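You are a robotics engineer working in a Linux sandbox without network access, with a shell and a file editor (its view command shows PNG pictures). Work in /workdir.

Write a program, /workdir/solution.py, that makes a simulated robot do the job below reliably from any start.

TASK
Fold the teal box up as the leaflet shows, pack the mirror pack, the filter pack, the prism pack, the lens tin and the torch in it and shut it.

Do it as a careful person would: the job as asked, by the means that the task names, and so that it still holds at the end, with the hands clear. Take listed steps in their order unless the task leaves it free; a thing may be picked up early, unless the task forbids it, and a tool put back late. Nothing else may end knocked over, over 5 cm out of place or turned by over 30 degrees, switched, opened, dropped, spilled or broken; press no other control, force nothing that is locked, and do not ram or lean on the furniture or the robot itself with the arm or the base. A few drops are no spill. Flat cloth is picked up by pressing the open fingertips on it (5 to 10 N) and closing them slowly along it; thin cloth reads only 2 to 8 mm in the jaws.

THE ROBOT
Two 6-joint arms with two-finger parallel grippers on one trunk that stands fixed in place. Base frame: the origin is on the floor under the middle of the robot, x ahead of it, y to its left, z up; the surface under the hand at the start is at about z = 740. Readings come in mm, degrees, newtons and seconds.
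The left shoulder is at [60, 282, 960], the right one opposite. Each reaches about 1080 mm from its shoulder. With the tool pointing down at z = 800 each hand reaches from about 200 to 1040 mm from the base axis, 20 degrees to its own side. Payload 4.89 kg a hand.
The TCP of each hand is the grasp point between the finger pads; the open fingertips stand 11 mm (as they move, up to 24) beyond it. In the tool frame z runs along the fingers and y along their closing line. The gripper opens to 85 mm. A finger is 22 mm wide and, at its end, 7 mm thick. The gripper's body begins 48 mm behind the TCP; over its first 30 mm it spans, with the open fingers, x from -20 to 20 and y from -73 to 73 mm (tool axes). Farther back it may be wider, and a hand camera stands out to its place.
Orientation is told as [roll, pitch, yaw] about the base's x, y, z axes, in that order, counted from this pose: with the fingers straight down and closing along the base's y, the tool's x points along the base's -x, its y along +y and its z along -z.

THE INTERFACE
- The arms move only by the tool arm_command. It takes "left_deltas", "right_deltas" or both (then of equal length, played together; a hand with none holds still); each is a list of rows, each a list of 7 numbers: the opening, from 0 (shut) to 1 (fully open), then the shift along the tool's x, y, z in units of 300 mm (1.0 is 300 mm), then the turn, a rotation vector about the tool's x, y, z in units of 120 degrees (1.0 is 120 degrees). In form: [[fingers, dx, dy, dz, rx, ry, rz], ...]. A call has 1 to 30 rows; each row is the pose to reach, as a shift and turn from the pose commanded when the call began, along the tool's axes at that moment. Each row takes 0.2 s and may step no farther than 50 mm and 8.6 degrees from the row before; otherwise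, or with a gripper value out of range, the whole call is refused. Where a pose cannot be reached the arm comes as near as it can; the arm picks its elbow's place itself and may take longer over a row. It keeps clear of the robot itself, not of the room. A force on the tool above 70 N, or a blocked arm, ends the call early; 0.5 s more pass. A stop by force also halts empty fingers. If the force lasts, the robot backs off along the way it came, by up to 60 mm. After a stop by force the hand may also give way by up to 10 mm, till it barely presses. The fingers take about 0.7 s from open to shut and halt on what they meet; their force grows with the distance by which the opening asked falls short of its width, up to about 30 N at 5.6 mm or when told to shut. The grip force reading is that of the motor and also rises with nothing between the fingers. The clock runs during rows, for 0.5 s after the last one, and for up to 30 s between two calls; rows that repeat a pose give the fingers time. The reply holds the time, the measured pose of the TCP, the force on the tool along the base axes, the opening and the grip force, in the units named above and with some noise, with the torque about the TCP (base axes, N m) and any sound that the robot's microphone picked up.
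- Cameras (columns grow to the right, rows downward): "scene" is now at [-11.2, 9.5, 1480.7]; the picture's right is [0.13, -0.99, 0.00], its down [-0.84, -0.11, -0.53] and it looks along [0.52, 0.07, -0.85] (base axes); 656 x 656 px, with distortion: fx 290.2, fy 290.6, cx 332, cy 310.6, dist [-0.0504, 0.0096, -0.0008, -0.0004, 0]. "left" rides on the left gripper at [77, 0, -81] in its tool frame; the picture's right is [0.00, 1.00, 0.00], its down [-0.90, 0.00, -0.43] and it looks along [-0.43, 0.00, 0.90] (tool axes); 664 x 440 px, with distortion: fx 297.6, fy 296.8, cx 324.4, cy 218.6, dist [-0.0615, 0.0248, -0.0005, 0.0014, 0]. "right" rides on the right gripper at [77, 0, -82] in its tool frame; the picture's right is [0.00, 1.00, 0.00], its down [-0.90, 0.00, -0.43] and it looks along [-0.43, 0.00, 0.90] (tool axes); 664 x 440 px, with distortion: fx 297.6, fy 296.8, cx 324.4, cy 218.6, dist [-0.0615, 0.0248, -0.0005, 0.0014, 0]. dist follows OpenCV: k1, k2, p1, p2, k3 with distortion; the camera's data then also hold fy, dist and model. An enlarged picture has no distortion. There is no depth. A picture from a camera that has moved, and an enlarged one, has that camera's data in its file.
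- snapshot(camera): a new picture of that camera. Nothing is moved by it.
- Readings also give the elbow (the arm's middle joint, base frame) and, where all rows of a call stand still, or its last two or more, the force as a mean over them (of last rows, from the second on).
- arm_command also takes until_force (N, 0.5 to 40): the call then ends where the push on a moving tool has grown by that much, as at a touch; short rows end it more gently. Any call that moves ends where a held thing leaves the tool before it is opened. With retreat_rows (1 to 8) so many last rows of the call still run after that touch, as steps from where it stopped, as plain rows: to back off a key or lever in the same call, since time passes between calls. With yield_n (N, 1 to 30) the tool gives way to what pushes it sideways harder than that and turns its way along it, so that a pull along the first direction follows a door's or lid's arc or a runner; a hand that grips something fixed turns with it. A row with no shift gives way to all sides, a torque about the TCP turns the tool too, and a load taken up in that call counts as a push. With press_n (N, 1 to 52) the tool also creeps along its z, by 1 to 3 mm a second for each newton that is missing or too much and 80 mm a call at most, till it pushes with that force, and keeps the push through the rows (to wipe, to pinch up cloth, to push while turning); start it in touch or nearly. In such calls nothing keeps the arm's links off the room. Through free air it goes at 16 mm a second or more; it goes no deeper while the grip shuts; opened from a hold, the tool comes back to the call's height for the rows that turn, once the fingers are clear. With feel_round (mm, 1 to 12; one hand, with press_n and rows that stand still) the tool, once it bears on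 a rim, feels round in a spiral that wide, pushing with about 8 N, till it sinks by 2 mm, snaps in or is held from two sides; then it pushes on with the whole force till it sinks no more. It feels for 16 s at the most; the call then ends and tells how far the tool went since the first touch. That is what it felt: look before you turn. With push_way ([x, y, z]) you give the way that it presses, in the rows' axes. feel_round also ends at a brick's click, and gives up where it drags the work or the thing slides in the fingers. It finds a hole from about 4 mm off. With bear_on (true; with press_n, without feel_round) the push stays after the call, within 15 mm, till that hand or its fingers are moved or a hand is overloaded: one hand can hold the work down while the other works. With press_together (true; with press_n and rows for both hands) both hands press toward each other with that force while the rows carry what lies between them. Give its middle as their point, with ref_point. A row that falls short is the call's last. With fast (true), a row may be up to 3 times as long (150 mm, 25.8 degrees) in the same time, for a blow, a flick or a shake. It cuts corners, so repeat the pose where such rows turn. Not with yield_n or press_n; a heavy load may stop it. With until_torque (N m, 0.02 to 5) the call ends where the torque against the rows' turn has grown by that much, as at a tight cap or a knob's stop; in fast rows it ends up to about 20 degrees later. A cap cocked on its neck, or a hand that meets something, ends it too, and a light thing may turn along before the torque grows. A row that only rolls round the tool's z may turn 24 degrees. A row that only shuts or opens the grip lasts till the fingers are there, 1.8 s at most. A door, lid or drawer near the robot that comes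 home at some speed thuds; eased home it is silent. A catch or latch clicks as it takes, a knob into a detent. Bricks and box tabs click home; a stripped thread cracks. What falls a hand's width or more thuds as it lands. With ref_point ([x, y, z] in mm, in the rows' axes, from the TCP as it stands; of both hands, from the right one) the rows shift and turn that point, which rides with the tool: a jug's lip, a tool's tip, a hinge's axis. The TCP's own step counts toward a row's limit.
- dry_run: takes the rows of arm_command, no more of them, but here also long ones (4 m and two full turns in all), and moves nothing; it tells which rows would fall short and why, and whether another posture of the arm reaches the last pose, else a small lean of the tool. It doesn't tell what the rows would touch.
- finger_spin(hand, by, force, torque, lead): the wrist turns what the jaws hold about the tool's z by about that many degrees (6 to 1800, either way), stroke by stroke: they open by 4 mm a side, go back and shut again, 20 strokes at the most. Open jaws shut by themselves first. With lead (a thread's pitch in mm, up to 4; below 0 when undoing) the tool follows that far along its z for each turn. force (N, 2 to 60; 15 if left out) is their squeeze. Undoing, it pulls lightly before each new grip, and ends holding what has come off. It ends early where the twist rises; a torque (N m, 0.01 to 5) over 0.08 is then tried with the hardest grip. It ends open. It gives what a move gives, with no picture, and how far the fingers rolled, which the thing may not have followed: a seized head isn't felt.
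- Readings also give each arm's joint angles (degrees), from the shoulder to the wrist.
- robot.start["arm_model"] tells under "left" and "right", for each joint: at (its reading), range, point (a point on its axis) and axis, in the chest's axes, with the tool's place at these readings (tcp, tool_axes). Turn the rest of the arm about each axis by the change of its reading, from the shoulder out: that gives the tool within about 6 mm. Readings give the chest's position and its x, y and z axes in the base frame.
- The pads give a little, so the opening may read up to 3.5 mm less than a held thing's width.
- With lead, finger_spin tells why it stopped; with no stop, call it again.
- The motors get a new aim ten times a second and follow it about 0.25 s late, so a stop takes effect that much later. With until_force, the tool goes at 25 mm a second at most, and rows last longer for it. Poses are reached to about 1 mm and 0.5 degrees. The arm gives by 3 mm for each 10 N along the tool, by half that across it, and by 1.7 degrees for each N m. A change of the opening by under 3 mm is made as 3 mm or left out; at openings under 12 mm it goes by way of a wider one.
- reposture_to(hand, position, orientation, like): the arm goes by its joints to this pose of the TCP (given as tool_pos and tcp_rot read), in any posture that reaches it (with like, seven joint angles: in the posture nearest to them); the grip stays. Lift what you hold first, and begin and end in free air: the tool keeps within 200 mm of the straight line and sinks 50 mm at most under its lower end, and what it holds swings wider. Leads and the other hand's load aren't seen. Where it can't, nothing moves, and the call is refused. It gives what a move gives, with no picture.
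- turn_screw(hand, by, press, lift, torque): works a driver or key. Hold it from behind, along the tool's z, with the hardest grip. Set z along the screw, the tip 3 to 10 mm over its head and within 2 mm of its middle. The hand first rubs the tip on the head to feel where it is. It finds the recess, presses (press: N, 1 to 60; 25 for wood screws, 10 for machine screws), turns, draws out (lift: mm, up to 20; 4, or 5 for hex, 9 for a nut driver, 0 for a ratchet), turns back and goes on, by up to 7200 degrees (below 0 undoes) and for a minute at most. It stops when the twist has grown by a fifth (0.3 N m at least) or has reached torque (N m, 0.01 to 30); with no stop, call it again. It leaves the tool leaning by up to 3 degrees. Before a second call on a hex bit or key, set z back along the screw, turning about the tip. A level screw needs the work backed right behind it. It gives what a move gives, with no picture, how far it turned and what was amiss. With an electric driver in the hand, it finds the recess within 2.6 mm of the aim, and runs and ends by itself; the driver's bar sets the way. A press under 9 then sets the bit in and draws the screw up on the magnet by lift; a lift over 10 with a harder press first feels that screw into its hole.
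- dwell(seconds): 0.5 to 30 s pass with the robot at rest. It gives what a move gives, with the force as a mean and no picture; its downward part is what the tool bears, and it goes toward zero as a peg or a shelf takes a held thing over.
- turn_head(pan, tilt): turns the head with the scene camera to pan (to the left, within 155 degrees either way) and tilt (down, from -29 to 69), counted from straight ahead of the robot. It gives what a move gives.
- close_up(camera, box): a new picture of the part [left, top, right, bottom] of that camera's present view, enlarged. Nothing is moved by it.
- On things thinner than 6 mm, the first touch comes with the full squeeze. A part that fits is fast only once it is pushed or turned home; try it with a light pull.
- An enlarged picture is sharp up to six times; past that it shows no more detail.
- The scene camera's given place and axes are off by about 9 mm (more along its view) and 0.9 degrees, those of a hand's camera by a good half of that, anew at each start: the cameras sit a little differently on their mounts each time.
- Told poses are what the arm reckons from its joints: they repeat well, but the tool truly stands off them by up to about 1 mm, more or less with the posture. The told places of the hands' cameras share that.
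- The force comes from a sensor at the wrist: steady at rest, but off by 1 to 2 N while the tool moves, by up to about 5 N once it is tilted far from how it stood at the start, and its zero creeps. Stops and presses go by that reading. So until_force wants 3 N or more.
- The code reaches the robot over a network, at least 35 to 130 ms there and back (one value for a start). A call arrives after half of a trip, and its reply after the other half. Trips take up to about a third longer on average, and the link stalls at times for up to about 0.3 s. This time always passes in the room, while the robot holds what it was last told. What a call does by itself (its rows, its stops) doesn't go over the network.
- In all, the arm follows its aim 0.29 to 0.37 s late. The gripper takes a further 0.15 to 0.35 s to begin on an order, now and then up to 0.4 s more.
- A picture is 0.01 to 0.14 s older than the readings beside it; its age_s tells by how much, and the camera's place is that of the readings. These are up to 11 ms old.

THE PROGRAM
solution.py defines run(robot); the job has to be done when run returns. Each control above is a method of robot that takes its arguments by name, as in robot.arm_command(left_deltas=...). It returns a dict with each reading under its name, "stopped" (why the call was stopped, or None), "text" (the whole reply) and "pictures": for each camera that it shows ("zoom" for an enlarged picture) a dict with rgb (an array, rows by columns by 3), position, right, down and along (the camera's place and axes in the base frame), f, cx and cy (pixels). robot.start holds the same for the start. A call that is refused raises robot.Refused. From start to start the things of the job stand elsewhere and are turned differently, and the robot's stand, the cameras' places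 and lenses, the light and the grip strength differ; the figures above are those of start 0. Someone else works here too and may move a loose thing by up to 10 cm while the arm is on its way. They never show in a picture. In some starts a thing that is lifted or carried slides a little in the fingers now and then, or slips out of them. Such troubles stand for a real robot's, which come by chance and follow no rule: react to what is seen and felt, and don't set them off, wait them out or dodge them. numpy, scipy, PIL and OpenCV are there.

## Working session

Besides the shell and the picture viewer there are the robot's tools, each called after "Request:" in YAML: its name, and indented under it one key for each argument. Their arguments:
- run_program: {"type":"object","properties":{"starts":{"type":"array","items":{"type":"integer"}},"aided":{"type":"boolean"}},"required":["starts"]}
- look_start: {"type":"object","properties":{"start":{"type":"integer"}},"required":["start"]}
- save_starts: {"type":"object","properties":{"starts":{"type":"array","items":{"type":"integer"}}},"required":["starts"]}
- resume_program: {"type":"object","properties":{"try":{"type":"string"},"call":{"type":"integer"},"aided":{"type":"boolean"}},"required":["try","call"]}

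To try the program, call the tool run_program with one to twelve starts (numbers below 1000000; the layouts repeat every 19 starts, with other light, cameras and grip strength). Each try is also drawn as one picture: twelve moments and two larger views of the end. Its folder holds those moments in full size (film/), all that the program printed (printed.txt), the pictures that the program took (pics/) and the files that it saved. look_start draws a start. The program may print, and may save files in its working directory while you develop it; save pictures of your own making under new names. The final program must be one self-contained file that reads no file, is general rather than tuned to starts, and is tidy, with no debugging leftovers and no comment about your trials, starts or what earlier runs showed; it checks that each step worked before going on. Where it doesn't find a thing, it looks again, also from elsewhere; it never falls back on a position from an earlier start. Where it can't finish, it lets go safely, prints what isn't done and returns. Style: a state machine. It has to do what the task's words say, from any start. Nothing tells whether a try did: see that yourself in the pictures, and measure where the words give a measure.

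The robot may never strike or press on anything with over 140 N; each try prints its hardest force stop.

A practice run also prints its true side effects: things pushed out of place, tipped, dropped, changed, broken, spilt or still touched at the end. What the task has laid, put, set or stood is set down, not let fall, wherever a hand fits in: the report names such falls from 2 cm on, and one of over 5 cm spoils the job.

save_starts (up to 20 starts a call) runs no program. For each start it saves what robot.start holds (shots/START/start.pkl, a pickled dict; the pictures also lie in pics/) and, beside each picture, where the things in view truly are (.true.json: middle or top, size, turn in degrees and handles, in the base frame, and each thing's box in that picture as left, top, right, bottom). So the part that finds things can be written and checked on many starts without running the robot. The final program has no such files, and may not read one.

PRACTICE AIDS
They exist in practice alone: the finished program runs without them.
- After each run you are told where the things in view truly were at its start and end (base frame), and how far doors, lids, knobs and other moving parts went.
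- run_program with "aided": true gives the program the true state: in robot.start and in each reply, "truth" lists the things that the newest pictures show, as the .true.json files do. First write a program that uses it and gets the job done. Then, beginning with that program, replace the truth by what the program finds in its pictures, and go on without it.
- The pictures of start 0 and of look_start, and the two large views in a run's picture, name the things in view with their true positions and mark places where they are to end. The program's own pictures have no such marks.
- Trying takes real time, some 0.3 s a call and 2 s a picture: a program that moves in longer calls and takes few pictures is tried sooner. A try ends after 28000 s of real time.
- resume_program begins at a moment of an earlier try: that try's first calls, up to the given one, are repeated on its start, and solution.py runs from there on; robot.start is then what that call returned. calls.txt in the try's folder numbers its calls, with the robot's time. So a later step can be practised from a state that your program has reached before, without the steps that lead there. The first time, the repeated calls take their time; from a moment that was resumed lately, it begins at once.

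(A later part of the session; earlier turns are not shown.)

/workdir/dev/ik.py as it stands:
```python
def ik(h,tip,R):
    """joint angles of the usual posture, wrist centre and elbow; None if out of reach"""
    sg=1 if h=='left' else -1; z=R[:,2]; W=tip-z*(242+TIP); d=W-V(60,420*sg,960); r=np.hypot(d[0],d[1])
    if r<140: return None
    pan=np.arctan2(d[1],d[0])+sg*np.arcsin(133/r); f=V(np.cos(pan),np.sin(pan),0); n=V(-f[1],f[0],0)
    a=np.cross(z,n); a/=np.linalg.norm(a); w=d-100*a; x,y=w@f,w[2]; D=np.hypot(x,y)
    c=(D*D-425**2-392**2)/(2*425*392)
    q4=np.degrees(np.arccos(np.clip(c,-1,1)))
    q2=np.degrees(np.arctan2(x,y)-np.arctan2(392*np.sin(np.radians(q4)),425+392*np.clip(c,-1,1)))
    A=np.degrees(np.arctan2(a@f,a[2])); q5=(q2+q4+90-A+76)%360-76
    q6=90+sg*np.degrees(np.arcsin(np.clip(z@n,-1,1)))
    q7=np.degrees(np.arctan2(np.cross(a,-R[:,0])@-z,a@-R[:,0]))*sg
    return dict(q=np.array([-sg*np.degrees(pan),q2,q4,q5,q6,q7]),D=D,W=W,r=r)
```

```bash
cd /workdir; cat dev/mk.sh dev/log.sh dev/mont.py dev/truth.py dev/vis.py
```

```text
#!/bin/bash
cd /workdir; cat dev/lib0.py dev/ik.py dev/lib1.py dev/lib2.py dev/$1.py dev/tail.py > solution.py; python3 -m py_compile solution.py
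#!/bin/bash
cd /workdir; cat $(ls -d runs/* | tail -1)/log.txt | cut -c1-${1:-220}
import sys,glob,os
from PIL import Image, ImageDraw
run=sorted(glob.glob('/workdir/runs/*'))[-1] if sys.argv[1]=='last' else glob.glob(f'/workdir/runs/{sys.argv[1]}*')[0]
size=int(sys.argv[2]); cols=int(sys.argv[3])
fs=[f'{run}/v_{t}.png' for t in sys.argv[4:]] or sorted(glob.glob(run+'/v_*.png'),key=os.path.getmtime)
fs=[f for f in fs if os.path.exists(f)]
if not fs: sys.exit('no pictures')
W=Image.new('RGB',(size*min(cols,len(fs)),size*((len(fs)+cols-1)//cols)))
for i,f in enumerate(fs):
    im=Image.open(f); k=size/max(im.size); im=im.resize((int(im.size[0]*k),int(im.size[1]*k)),Image.LANCZOS)
    ImageDraw.Draw(im).text((4,4),os.path.basename(f)[2:-4],fill=(255,255,0))
    W.paste(im,((i%cols)*size,(i//cols)*size))
W.save('/tmp/m.png'); print(run,len(fs))
import json,glob,pickle,numpy as np
def truth(s):
    T={}
    for f in glob.glob(f'/workdir/shots/{s}/**/*.true.json',recursive=True):
        d=json.load(open(f)); d=d['things'] if isinstance(d,dict) else d
        for t in d: T.setdefault(t['name'],t)
    return T
def start(s): return pickle.load(open(f'/workdir/shots/{s}/start.pkl','rb'))
import sys,glob,pickle,time,json
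sys.path.insert(0,'/workdir/dev')
src=''.join(open(f).read() for f in sorted(glob.glob('/workdir/dev/final/[0-9]*.py')))
exec(compile(src,'final','exec'))
from PIL import Image
from truth import *
np.set_printoptions(precision=2,suppress=True,linewidth=200)
def flat(x,y,h): return Box({'x':x,'y':y,'heading':h,**{n:0. for n in HINGES}})
def overlay(view,box,k=2,reach=2):
    im=cv2.resize(view.rgb.astype(np.uint8),None,fx=k,fy=k,interpolation=cv2.INTER_CUBIC)
    e=expected_edges(view,box); o,c=find_edges(view,e,reach)
    for p,q in zip(e.pixel,c): cv2.circle(im,tuple(int(round(x*16)) for x in (p+0.5)*k-0.5),24,(255,255,0) if q>0.5 else (255,0,0),-1,cv2.LINE_AA,4)
    return im
def rectify(view,box,u0,u1,v0,v1,k,w=2.8):
    U,Vv=np.meshgrid(np.arange(u0,u1,1/k),np.arange(v1,v0,-1/k))
    px=view.project(box.to_base(np.stack([U,Vv,U*0+w],-1)))
    return sample(view.rgb,px),view.shows(px)
```

```bash
cd /workdir; for e in e8 e15 e16 e17 e18 e19 e20 tail; do echo "#### $e"; cat dev/$e.py; done; cat /tmp/t2.py
```

```text
#### e8
def run(robot):
    b=Bot(robot); b.frame()
    travel(b,left=(b.P(0,160,100),b.O(-90),1),right=(b.P(0,-30,100),b.O(90,20,-90),0))
    press(b,'right',0,-30,90,20,-90); flapup(b,'left',(0,86.5),(0,1),48.3,'left side',152)
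    travel(b,right=(b.P(0,-200,150),b.O(90),1)); b.frame()
    carry(b,'left',1,V(515,290,740),0)
    travel(b,right=(b.P(0,-160,100),b.O(90),1),left=(b.P(0,30,100),b.O(-90,20,90),0))
    press(b,'left',0,30,-90,20,90); flapup(b,'right',(0,-86.5),(0,-1),48.3,'right side',152)
    b.frame()
    earfold(b,'right',-1,-1,137); earfold(b,'right',-1,1,145)
    travel(b,left=(b.P(0,160,100),b.O(-90),0),right=(b.P(0,-30,100),b.O(90,20,-90),0))
    press(b,'right',0,-30,90,20,-90,15)
    earfold(b,'left',1,1,145); earfold(b,'left',1,-1,137)
    travel(b,left=(b.P(30,30,100),b.O(-90,20,90),0),right=(b.P(-215,0,100),b.O(0),1))
    b.frame(); press(b,'left',30,30,-90,20,90); print('calls',b.n)
    b.look('ears',half=200)
    pose=front(b,'right'); b.look('up',half=200)
    for g in (20,45,70,90):
        c,s=cs(g); b.go(step=6,hold=1,right=pose(-44*s+1.4*c,49.2+44*c+1.4*s)); st(b,f'top{g}','right')
    b.note(robot.dwell(seconds=10)); b.look('over',half=200)
    up(b,'right',70); st(b,'free','right')
    b.look('end',half=200)
#### e15
def run(robot):
    b=begin(robot)
    travel(b,right=(b.P(-100,-250,150),b.O(90),0))
    carry(b,'left',1,V(440,290,740),0)
    travel(b,left=(b.P(370,0,100),b.O(0),1)); travel(b,right=(b.P(-40,-30,100),b.O(90,25,-105),0))
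    press(b,'right',-40,-30,90,25,-105,35)
    lidlift(b,'left'); b.look('rest',(100,0,50),250)
    be,la=now(b,'back wall'),now(b,'lid')
    W=lambda be,la,th,g,back=0: wingpose(b,1,be,la,th,g,back,ga=45,s0=120)
    travel(b,z=150,left=W(be,la,15,0.5,45)); b.go(step=20,left=W(be,la,15,0.5)); st(b,'near','left',LD)
    b.go(hold=1,left=(None,None,0)); st(b,'pinch','left',LD); b.look('pinch',(150,50,50),200)
    for A in ((5,10,15,20),(30,40,50),(60,70,80),(85,90)):
        b.go(hold=1,left=[W(a,la,15,0) for a in A]); st(b,f'be{A[-1]}','left',LD)
    b.note(robot.dwell(seconds=10)); b.look('up',(80,0,100),230)
    b.go(hold=1,left=[W(a,la+5,15,0) for a in (80,70,60,50,40)]); st(b,'back','left',LD); print('calls',b.n)
    for A in ((30,45,60),(80,100),(115,128)):
        b.go(hold=1,left=[W(40,la+5,t,0) for t in A]); st(b,f'roll{A[-1]}','left',LD)
    b.note(robot.dwell(seconds=3)); b.look('roll',(120,0,120),200)
    b.go(left=[W(40,la+5,t,0) for t in (110,90,70)]); b.go(hold=1,left=(None,None,0.35))
    b.go(left=W(40,la+5,70,0.35,80)); st(b,'free','left',LD); b.look('free',(120,0,120),200)
#### e16
def run(robot):
    b=Bot(robot); b.frame(V(440,290,740),-0.7); be,la=41,26.5
    W=lambda th,g,back=0: wingpose(b,-1,be,la,th,g,back,ga=50,s0=120)
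    b.go(left=(b.p['left']+V(0,0,60),))
    travel(b,z=290,left=W(0,0.6,55)); b.go(step=20,left=W(0,0.6)); st(b,'near','left',LD)
    b.go(hold=1,left=(None,None,0)); st(b,'pinch','left',LD); b.look('pinch',(120,0,120),200)
    for A in ((20,40,60),(80,100),(115,128)):
        b.go(hold=1,left=[W(t,0) for t in A]); st(b,f'roll{A[-1]}','left',LD)
    b.note(robot.dwell(seconds=3))
    b.go(left=[W(t,0) for t in (110,90,70)]); b.go(hold=1,left=(None,None,0.35))
    b.go(left=W(70,0.35,80)); st(b,'free','left',LD)
    F=lambda th,g,back=0,f=None: flappose(b,be-(th/125 if f is None else f)*16,la-(th/125 if f is None else f)*14,th,g,back,ga=35,v=20)
    for t in (0,60,100,125): print(ik('left',*F(t,0)[:2]))
    travel(b,z=290,left=F(0,0.6,55)); b.go(step=20,left=F(0,0.6)); st(b,'near','left',LD)
    b.go(hold=1,left=(None,None,0)); st(b,'pinch','left',LD); b.look('fpinch',(120,0,120),200)
    for A in ((20,40,60),(80,100),(115,125)):
        b.go(hold=1,left=[F(t,0) for t in A]); st(b,f'roll{A[-1]}','left',LD)
    b.note(robot.dwell(seconds=10)); b.look('froll',(120,0,120),200)
    b.go(left=[F(110,0),F(90,0,f=0.7),F(74,0,f=0.3)]); b.go(hold=1,left=(None,None,0.35))
    b.go(left=F(74,0.35,70,f=0.3)); st(b,'free','left',LD)
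    b.go(check=False,step=15,right=(b.p['right']+V(0,0,30),)); b.sync('right')
    travel(b,z=150,right=(b.P(-50,-250,150),b.O(90),0)); travel(b,z=200,left=(b.P(0,250,200),b.O(-90),0))
    b.look('free',(80,0,100),200)
#### e17
GOODS=[('mirror pack',40,18,(52,35)),('filter pack',36,17,(-43,37)),('prism pack',26,22,(4,-4)),('lens tin',46,19,(55,-33)),('torch',26,18,(-39,-40))]
def run(robot):
    b=Bot(robot); b.frame(V(440,290,740),-0.7); h='right'
    b.note(robot.snapshot(camera='scene'))
    spots={'mirror pack':(486,-93),'filter pack':(486,-183),'prism pack':(401,-93),'lens tin':(401,-183),'torch':(316,-137)}
    for name,W,H,(u,v) in GOODS:
        x,y=spots[name]; R=rz(90)@R0; o=W+16; grip=H-12
        travel(b,z=90,right=(V(x,y,744+60),R,o/85)); b.go(hold=2,right=(V(x,y,744+grip-short(W)),)); f0=b.force(h)
        b.go(hold=1,right=(None,None,0)); b.show('grip')
        b.go(step=25,hold=3,right=(V(x,y,744+90),)); b.show('lifted'); print(name,'weight',f0-b.force(h))
        b.go(right=route(b,h,b.P(u,v,2.8+grip-short(W)+12),b.O(0),0,740+90),hold=2); b.show('above')
        r=b.go(step=4,until_force=3,right=(b.P(u,v,2.8+grip-short(W)-3),)); b.show('down')
        b.go(hold=1,right=(None,None,(W+6)/85)); b.show('open')
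        b.go(step=25,right=(b.P(u,v,90),))
    b.snap('right','packed')
    travel(b,z=150,right=(b.P(-50,-250,150),b.O(90),0))
    b.look('packed2',(0,0,30),150)
#### e18
def run(robot):
    b=Bot(robot); b.frame(V(440,290,740),-0.7)
    L=lambda be,la,th,phi,**k: vblock(b,1,be,la,th,phi,**k); Rr=lambda be,la,th,phi,**k: vblock(b,-1,be,la,th,phi,**k)
    for h,p in (('left',L(32,16,58,68,s=100)),('left',L(60,44,62,30)),('right',Rr(60,44,58,30)),('right',Rr(86,76,92,0)),('left',L(86,76,92,0))): print(ik(h,*p[:2]))
    p=L(32,16,40,68,s=100); travel(b,z=200,left=(p[0]+V(0,50,0),p[1],p[2])); b.go(step=20,left=L(32,16,58,68,s=100)); st2(b,'behind')
    b.go(step=15,hold=1,left=[L(40,26,58,60,s=105),L(50,36,58,45,s=115),L(60,44,58,30)]); st2(b,'T104')
    p=Rr(58,42,40,30); travel(b,z=200,right=(p[0]-V(0,40,0),p[1],p[2])); b.go(step=20,hold=1,right=Rr(60,44,58,30)); st2(b,'joined'); b.look('joined',(50,0,80),220)
    b.go(step=6,hold=1,left=L(62,45,94,28),right=Rr(62,45,94,28)); st2(b,'squeezed')
    for be,la,phi in ((70,48,15),(76,52,5),(80,56,0),(83,60,0),(85,65,0),(86,70,0)):
        b.go(step=8,hold=1,left=L(be,la,94,phi),right=Rr(be,la,94,phi)); st2(b,f'{be}/{la}')
        if max(np.linalg.norm(b.force(h)) for h in OTHER)>20: break
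    b.look('in',(0,0,60),200)
#### e19
def run(robot):
    b=Bot(robot); b.frame(V(435,291,740),-2); b.g['left']=b.g['right']=46/85
    F=lambda be,la,th,**k: vflap(b,be,la,th,depth=26,**k)
    b.go(step=6,hold=1,left=vblock(b,1,86,74,86),right=vblock(b,-1,86,74,86)); st2(b,'relaxed')
    z=b.R['right'][:,2]; b.go(step=20,right=(b.p['right']-z*40,)); st2(b,'right off')
    b.go(right=[F(84,70,55,back=45)]); b.go(step=15,hold=1,right=F(84,70,55)); st2(b,'at flap')
    z=b.R['left'][:,2]; b.go(step=20,left=(b.p['left']-z*50,)); st2(b,'left off')
    R=b.O(0,25,0); S=lambda u,w: (b.P(u+10,-10,w)+R[:,2]*short(85),R,1)
    b.go(left=[S(125,110),S(115,36)]); b.go(step=5,hold=1,left=S(92.9,36)); st2(b,'backstop'); b.look('atflap',(0,0,60),200)
    for th in (80,95,108):
        b.go(step=6,hold=1,right=[F(90,68,th)]); st2(b,f'tuck{th}')
    for be,la in ((90,74),(90,78),(90,82),(90,85)):
        b.go(step=6,hold=1,right=F(be,la,106)); st2(b,f'{be}/{la}')
    b.look('in',(0,0,60),200)
    b.go(step=6,hold=1,right=F(90,85,85)); st2(b,'let')
    z=b.R['right'][:,2]; b.go(step=20,right=(b.p['right']-z*40,)); st2(b,'right off')
    R2=b.O(90,20,-100); b.go(right=(b.P(-65,0,90),R2,0))
    for w in (62,57,54,52):
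        b.go(step=4,hold=1,right=(b.P(-65,0,w),)); st2(b,f'w{w}')
    b.note(robot.dwell(seconds=5)); st2(b,'held')
    b.go(step=5,hold=1,check=False,right=(b.P(-65,0,80),)); st2(b,'off'); b.sync('right')
    b.go(step=5,hold=1,check=False,left=S(110,40)); st2(b,'off'); b.sync('left')
    b.go(left=[S(120,120),(b.P(100,150,170),)],right=(b.P(-50,-200,150),)); b.look('end',(0,0,40),170)
    b.note(robot.dwell(seconds=20)); b.look('end2',(0,0,40),170)
#### e20
import pickle
def run(robot):
    b=Bot(robot); b.frame(); D=[]
    def shot(h,tag,u,v,w,yaw):
        R=b.O(yaw); p=b.P(u,v,w); q=wrap(yaw_of(R)-bearing(h,p))
        if abs(q)>165: R=rz(np.sign(q)*165-q)@R
        b.go(hold=1,step=48,turn=8.4,**{h:route(b,h,p,R,1,900)[1:3]+[(p,R,1)]})
        r=b.note(robot.snapshot(camera=h)); D.append((h,tag,r['pictures'][h],r['truth'],b.last[h+'_tool_pos'],b.last[h+'_tcp_rot'])); print(tag,b.last['t'],fm(b.meas(h)[0]-p))
    shot('left','A',75,0,290,-90); shot('left','B',170,0,200,0); shot('left','C',0,0,220,90)
    travel(b,z=250,left=(V(450,560,990),R0,1))
    shot('right','D',40,0,280,90); shot('right','E',-40,-30,200,0)
    t=b.truth.get('mirror pack') or b.truth.get('torch') or b.truth.get('filter pack')
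    c,a=b.c.copy(),b.a; b.frame(V(430,-130,740),0); shot('right','tray',0,0,260,0)
    for n in ('lens tin','torch'):
        if n in b.truth:
            b.frame(V(*b.truth[n]['centre'][:2],740),0); shot('right',n,0,0,130,0)
    pickle.dump(D,open('views.pkl','wb'))
    b.frame(c,a)
    R=b.O(90,20,-90); travel(b,right=(b.P(0,-30,20),R,0))
    r=b.go(step=4,until_force=4,right=(b.P(0,-30,-2),)); print(r['text']); b.show('touch')
    r=b.note(robot.arm_command(right_deltas=[[0]*7]*3,press_n=30,bear_on=True,push_way=list(map(float,b.R['right'].T@V(0,0,-1))))); print(r['text']); b.show('bear')
    travel(b,left=(b.P(0,160,15),b.O(-90),1)); b.show('left near')
    r=b.go(step=4,until_force=4,left=(b.P(0,160,-20),)); print(r['text']); b.show('left touch')
    b.note(robot.dwell(seconds=1)); b.show('after')
    b.go(check=False,left=(b.P(0,160,60),)); b.show('left up')
    r=b.note(robot.arm_command(right_deltas=[[0,*map(float,b.R['right'].T@V(0,0,k/300)),0,0,0] for k in (15,30)])); print(r['text']); b.show('right up')
#### tail
_run=run
def run(robot):
    try: _run(robot)
    except Abort: print('ABORT')
exec(open('/workdir/dev/vis.py').read())
EDGE_PANEL, EDGE_POINT, EDGE_TANGENT, EDGE_OUTWARD, EDGE_CUT = sample_panels(2.5)
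rows=[];ims=[]
for s in (1,7):
    D=pickle.load(open(f'runs/040_start{s}/views.pkl','rb')); T=truth(s)['teal box']
    V=[View(d[0],d[2]) for d in D[:5]]
    b,sc=search_place(V[0],flat(*T['centre'][:2],T['yaw']+90),40,12)
    m={'left':np.zeros(6),'right':np.zeros(6)}
    b=fit(V,b,mounts=m,reaches=(16,10,6,4,2,2)); print('fit',b['x'],b['y'],b['heading'],T['centre'],m,[round(float(agreement([v],b).mean()),2) for v in V])
    for v in V:
        e=expected_edges(v,b); o,c=find_edges(v,e,4)
        for k in range(len(o)):
            if c[k]>0.6:
                i=np.argmin(np.abs(EDGE_POINT[:,:2]-e.flat[k,:2]).sum(1)+100*(EDGE_PANEL!=e.panel[k]))
                P=b.to_base(EDGE_POINT[i]+Z*2.8); sc=(v.project(P+b.axes@EDGE_OUTWARD[i])-v.project(P))@e.normal[k]
                rows.append((e.panel[k],*(EDGE_POINT[i,:2]+EDGE_OUTWARD[i,:2]*o[k]/sc),o[k]/sc,*EDGE_POINT[i,:2]))
R=np.array(rows); names=list(PANELS)

k=6; out=[]
for x0,x1 in ((-205,60),(95,360)):
    im=np.full((120*k,(x1-x0)*k,3),255,np.uint8); f=lambda u,v:(int((u-x0)*k*16),int((140-v)*k*16))
    for u in range(x0+5,x1,10): cv2.line(im,f(u,20),f(u,140),(225,225,225),1,8,4); cv2.putText(im,str(u),((u-x0)*k-12,120*k-4),0,0.35,(0,0,0))
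    for v in range(20,140,10): cv2.line(im,f(x0,v),f(x1,v),(225,225,225),1,8,4); cv2.putText(im,str(v),(0,(140-v)*k),0,0.35,(0,0,0))
    for r in R: cv2.circle(im,f(r[1],abs(r[2])),14,(0,0,255),-1,cv2.LINE_AA,4)
    for p in PANELS.values(): cv2.polylines(im,[np.int32([f(*q) for q in p.outline])],True,(255,0,0),1,cv2.LINE_AA,4)
    out.append(im)
Image.fromarray(np.vstack(out)).save('/tmp/m.png')
```

```bash
cd /workdir; for e in e5 e6 e7 e9; do echo "#### $e"; cat dev/$e.py; done; ls runs; ls runs/040_start1; cat runs/040_start1/log.txt | cut -c1-250
```

```text
#### e5
def run(robot):
    b=Bot(robot); b.frame()
    def slide(tag,h,u,v,w,R,g,d,N):
        b.go(**{h:(b.P(u,v,w+25),R,g)},hold=4); b.go(**{h:(b.P(u,v,w+4),)},hold=2); f0=b.force(h)
        b.go(**{h:(b.P(u,v,w-N*0.35),)},step=2,hold=2); f1=b.B.T@(b.force(h)-f0)
        c0=V(*[t for t in b.last['truth'] if t['name']=='teal box'][0]['centre'])
        b.go(**{h:(b.P(u+d[0],v+d[1],w-N*0.35),)},step=4); f=b.B.T@(b.force(h)-f0)
        c1=V(*[t for t in b.last['truth'] if t['name']=='teal box'][0]['centre'])
        print(tag,'pressed',fm(f1),'slid',fm(f),'mu %.2f'%(np.hypot(*f[:2])/f[2]),'box moved',fm(b.B.T@(c1-c0)))
        b.go(**{h:(b.p[h]+V(0,0,30),)})
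    slide('table closed','left',0,200,0,b.O(),0,(0,30),10)
    slide('free closed vertical','left',40,0,2.8,b.O(),0,(30,0),10)
    slide('free closed vertical 25','left',40,0,2.8,b.O(),0,(-30,0),25)
    slide('free open vertical','left',40,0,2.8-13,b.O(),1,(30,0),10)
    slide('free open vertical 25','left',40,0,2.8-13,b.O(),1,(-30,0),25)
    slide('free closed leanx','left',40,0,2.8+3.8,b.O(0,20,0),0,(30,0),15)
    slide('free closed leany','left',40,0,2.8+2.2,b.O(0,20,90),0,(-30,0),15)
    b.go(left=(b.P(0,150,100),b.O()))
    b.frame(); hold(b,'right',-30,-50,b.O(0,10,-90),45)
    slide('held closed vertical','left',220,50,2.8,b.O(),0,(30,0),10)
    slide('held open vertical','left',220,30,2.8-13,b.O(),1,(-30,0),10)
    slide('held closed leanx','left',220,50,2.8+3.8,b.O(0,20,0),0,(30,0),10)
    slide('held closed leany','left',220,50,2.8+2.2,b.O(0,20,90),0,(-30,0),10)
#### e6
def run(robot):
    b=Bot(robot); b.frame()
    RR=b.O(90,20,-90); RL=b.O(-90,20,90)
    b.go(left=(b.P(0,160,100),b.O(-90),1),right=(b.P(0,-30,100),RR,0))
    hold(b,'right',0,-30,RR,30); side(b,'left',1,134,30); up(b,'right',100)
    b.frame()
    b.go(right=(b.P(0,-160,100),b.O(90),1),left=(b.P(0,30,100),RL,0))
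    hold(b,'left',0,30,RL,30); side(b,'right',-1,138,10)
    ear(b,'right',-1,-1,now(b,'right side'),165); ear(b,'right',-1,1,now(b,'right side'),175)
    up(b,'left',100); b.frame()
    b.go(left=(b.P(0,160,100),b.O(-90),0),right=(b.P(0,-30,100),RR,0))
    hold(b,'right',0,-30,RR,15)
    ear(b,'left',1,1,now(b,'left side'),165,10); ear(b,'left',1,-1,now(b,'left side'),175,5)
    up(b,'right',100)
    b.go(left=(b.P(0,260,140),b.O(-90),0),right=(b.P(0,-230,140),RR,0))
    b.look('end',half=200)
#### e7
def drag(b,c1,a1,N,step,ul=250,ur=-50):
    c0,a0=b.c.copy(),b.a
    def pose(f,u,w,yaw):
        c=c0+(c1-c0)*f; a=a0+(a1-a0)*f
        return (c+rz(a)@V(u,0,w),rz(yaw+(a-(a0+a1)/2))@R0,0)
    b.go(left=pose(0,ul,40,0),right=pose(0,ur,40,30))
    b.go(left=pose(0,ul,4,0),right=pose(0,ur,4,30),step=15)
    L=max(np.linalg.norm(pose(1,u,0,0)[0]-pose(0,u,0,0)[0]) for u in (ul,ur)); n=int(np.ceil(L/step))
    r=b.go(left=pose(0,ul,2.8-N*0.35,0),right=pose(0,ur,2.8-N*0.35,30),step=4,hold=1); b.show('down')
    w=2.8-N*0.35
    b.go(left=[pose(i/n,ul,w,0) for i in range(1,n+1)],right=[pose(i/n,ur,w,30) for i in range(1,n+1)],step=50); b.show('dragged')
    b.go(left=pose(1,ul,40,0),right=pose(1,ur,40,30))
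    b.look('d',half=300); b.frame()
    print('asked',fm(c1-c0),round(a1-a0,1),'got',fm(b.c-c0),round(b.a-a0,1))
def run(robot):
    b=Bot(robot); b.frame(); print(b.c,b.a)
    for N,step in ((8,10),(8,30),(16,30),(5,30),(8,20)):
        da=np.clip(12-b.a,-35,35); f=da/(12-b.a)
        drag(b,b.c+(V(530,300,740)-b.c)*f,b.a+da,N,step)
#### e9
def run(robot):
    b=begin(robot)
    travel(b,left=(b.P(370,0,100),b.O(0),1),right=(b.P(-55,-30,100),b.O(90,25,-120),0))
    press(b,'right',-55,-30,90,25,-120)
    backwall(b,'left'); b.look('rest',(100,0,150),250)
    wing(b,'left',130)
    travel(b,z=120,right=(b.P(-20,-200,200),b.O(90),0.8),left=(b.P(-20,160,200),b.O(-90),0))
    travel(b,z=120,left=(b.P(-55,30,100),b.O(-90,25,120),0)); b.frame()
    press(b,'left',-55,30,-90,25,120)
    wing(b,'right',130)
    travel(b,z=120,right=(b.P(-20,-250,200),b.O(90),0.8),left=(b.P(-20,200,200),b.O(-90),0))
    b.look('end',(100,0,100),250)
002_start1
003_start0
004_start0
005_start0
006_start0
007_start0
008_start0
009_start0
010_start0
011_start0
012_start0
013_start0
014_start18
015_start0
016_start0
017_start0
018_start0
019_start0
020_start0
021_start0
022_start0
023_start0
024_start0
025_start0
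026_start0
027_start0
028_start0
029_start0
030_start0
031_start0
032_start0
033_start0
034_start0
035_start0
036_start0
037_start0
038_start0
039_start1
039_start14
039_start5
039_start7
040_start1
040_start5
040_start7
calls.txt
film
film.png
log.txt
pics
printed.txt
solution.py
views.pkl
A 3.1 0.1,-0.2,-0.2
B 6.6 0.2,-0.3,-0.2
C 10.2 0.2,-0.1,-0.1
D 18.0 -1.0,0.1,-0.4
E 21.6 -0.2,-0.2,0.3
tray 24.4 -0.1,-0.2,0.3
lens tin 26.3 -0.4,-0.4,0.4
torch 28.3 -0.2,-0.4,-0.1
  STOP stopped in row 6 (right hand): the force on the tool changed by as much as was asked; the commanded pose now l
t: 34.2
left_tool_pos: [449.9, 559.7, 1014.1]
left_tcp_rot: [-0.2, 0.1, -0.1]
left_wrist_force: [-0.1, 0.1, 0.0]
left_moment: [-0.02, -0.01, 0.01]
left_opening: 85.1
left_finger_force: 0.0
left_joint angles: [-38.6, -10.9, 0.0, 118.8, 107.8, 89.9, -38.7]
left_elbow: [2.0, 364.9, 1377.0]
right_tool_pos: [402.6, 196.9, 769.1]
right_tcp_rot: [-0.1, -20.0, 106.1]
right_wrist_force: [0.4, -1.4, 0.9]
right_moment: [0.19, 0.04, 0.02]
right_opening: 0.0
right_finger_force: 13.1
right_joint angles: [43.9, 41.6, 0.0, 97.9, 149.2, 72.5, -60.7]
right_elbow: [258.1, -219.1, 1278.0]
right joints allow a turn about the tool's z of: [230.0, -110.0]
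chest position: [-0.0, -0.1, 960.0]
chest axes: [[1.0, 0.0, 0.0], [0.0, 1.0, 0.0], [0.0, 0.0, 1.0]]
head pan, tilt: [11.9, 60.7]
stopped in row 6 (right hand): the force on the tool changed by as much as was asked; the commanded pose now lies on the row's line, as far along as the tool got
touch t=34.2  | l 145.4,297.1,250.1 F -0.1,0.1,0.0 g85.1 | r -0.0,-30.4,6.5 F -0.0,-1.5,0.9
t: 35.5
left_tool_pos: [449.5, 559.4, 1014.5]
left_tcp_rot: [-0.1, 0.1, -0.1]
left_wrist_force: [-0.2, 0.3, 0.1]
left_mean force: [-0.28, 0.19, 0.05]
left_moment: [-0.05, -0.02, 0.01]
left_opening: 85.1
left_finger_force: 0.0
left_joint angles: [-38.6, -10.9, 0.0, 118.8, 107.8, 89.9, -38.7]
left_elbow: [2.0, 364.9, 1377.0]
right_tool_pos: [402.5, 196.7, 768.6]
right_tcp_rot: [-0.2, -20.1, 106.2]
right_wrist_force: [-5.6, -6.6, 28.3]
right_mean force: [-3.76, -5.39, 20.21]
right_still pressing with: 30
right_moment: [0.01, 0.14, -0.01]
right_opening: 0.0
right_finger_force: 13.0
right_joint angles: [43.9, 41.7, 0.0, 97.9, 149.5, 72.4, -60.7]
right_elbow: [259.1, -218.9, 1276.9]
right joints allow a turn about the tool's z of: [230.0, -110.0]
chest position: [-0.4, -0.4, 960.0]
chest axes: [[1.0, 0.0, 0.0005], [0.0, 1.0, 0.0003], [-0.0005, -0.0003, 1.0]]
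head pan, tilt: [11.9, 60.7]
bear t=35.5  | l 144.9,296.9,250.5 F -0.1,0.3,0.1 g85.1 | r -0.1,-30.5,6.1 F -7.2,-4.8,28.3
left near t=39.1  | l -1.7,158.9,16.0 F 0.2,0.4,0.3 g85.1 | r -0.1,-30.5,6.0 F -7.4,-4.9,31.1
  STOP stopped in row 9 (left hand): the force on the tool changed by as much as was asked; the commanded pose now li
t: 41.5
left_tool_pos: [346.5, 386.3, 751.0]
left_tcp_rot: [-0.3, 0.0, -74.1]
left_wrist_force: [0.5, -0.4, 1.1]
left_moment: [0.07, 0.1, 0.04]
left_opening: 85.1
left_finger_force: 0.0
left_joint angles: [-21.0, 10.7, 0.0, 157.8, 168.3, 90.0, -95.0]
left_elbow: [136.1, 442.1, 1377.9]
right_tool_pos: [402.6, 196.8, 768.5]
right_tcp_rot: [-0.3, -20.2, 106.2]
right_wrist_force: [-5.3, -6.9, 30.9]
right_still pressing with: 30
right_moment: [-0.04, 0.18, 0.01]
right_opening: 0.0
right_finger_force: 13.0
right_joint angles: [43.8, 41.7, 0.0, 97.9, 149.6, 72.4, -60.8]
right_elbow: [259.1, -218.9, 1276.9]
left joints allow a turn about the tool's z of: [80.0, -270.0]
chest position: [-0.5, -0.4, 960.0]
chest axes: [[1.0, 0.0, 0.0006], [0.0, 1.0, 0.0003], [-0.0006, -0.0003, 1.0]]
head pan, tilt: [11.9, 60.7]
stopped in row 9 (left hand): the force on the tool changed by as much as was asked; the commanded pose now lies on the row's line, as far along as the tool got
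left touch t=41.5  | l -1.9,158.9,-13.0 F 0.4,-0.5,1.1 g85.1 | r 0.0,-30.4,6.0 F -7.0,-5.2,30.9
after t=43.1  | l -1.8,158.9,-12.9 F 0.7,-0.9,0.4 g85.1 | r 0.0,-30.4,6.0 F -7.0,-4.8,30.8
left up t=44.2  | l -0.1,160.9,59.6 F 0.5,-0.3,0.7 g85.1 | r 0.0,-30.4,6.0 F -5.8,-4.6,29.7
t: 45.3
left_tool_pos: [348.5, 388.7, 823.4]
left_tcp_rot: [-0.3, 0.0, -74.1]
left_wrist_force: [0.0, -0.1, 0.0]
left_moment: [0.01, -0.01, 0.01]
left_opening: 85.1
left_finger_force: 0.1
left_joint angles: [-21.3, -10.7, 0.0, 153.3, 142.3, 90.0, -95.4]
left_elbow: [-11.0, 385.1, 1378.0]
right_tool_pos: [402.6, 196.7, 784.8]
right_tcp_rot: [-0.1, -20.0, 106.1]
right_wrist_force: [0.4, -1.3, 0.2]
right_moment: [0.15, 0.06, 0.0]
right_opening: 0.0
right_finger_force: 17.1
right_joint angles: [43.9, 40.0, 0.0, 97.7, 147.5, 72.5, -60.7]
right_elbow: [252.1, -226.1, 1285.9]
right joints allow a turn about the tool's z of: [230.0, -110.0]
chest position: [-0.0, -0.1, 960.0]
chest axes: [[1.0, 0.0, 0.0], [0.0, 1.0, 0.0], [0.0, 0.0, 1.0]]
head pan, tilt: [11.9, 60.7]
right up t=45.3  | l 0.7,160.7,59.4 F -0.0,-0.1,0.0 g85.1 | r -0.1,-30.6,22.2 F 0.0,-1.4,0.2
```

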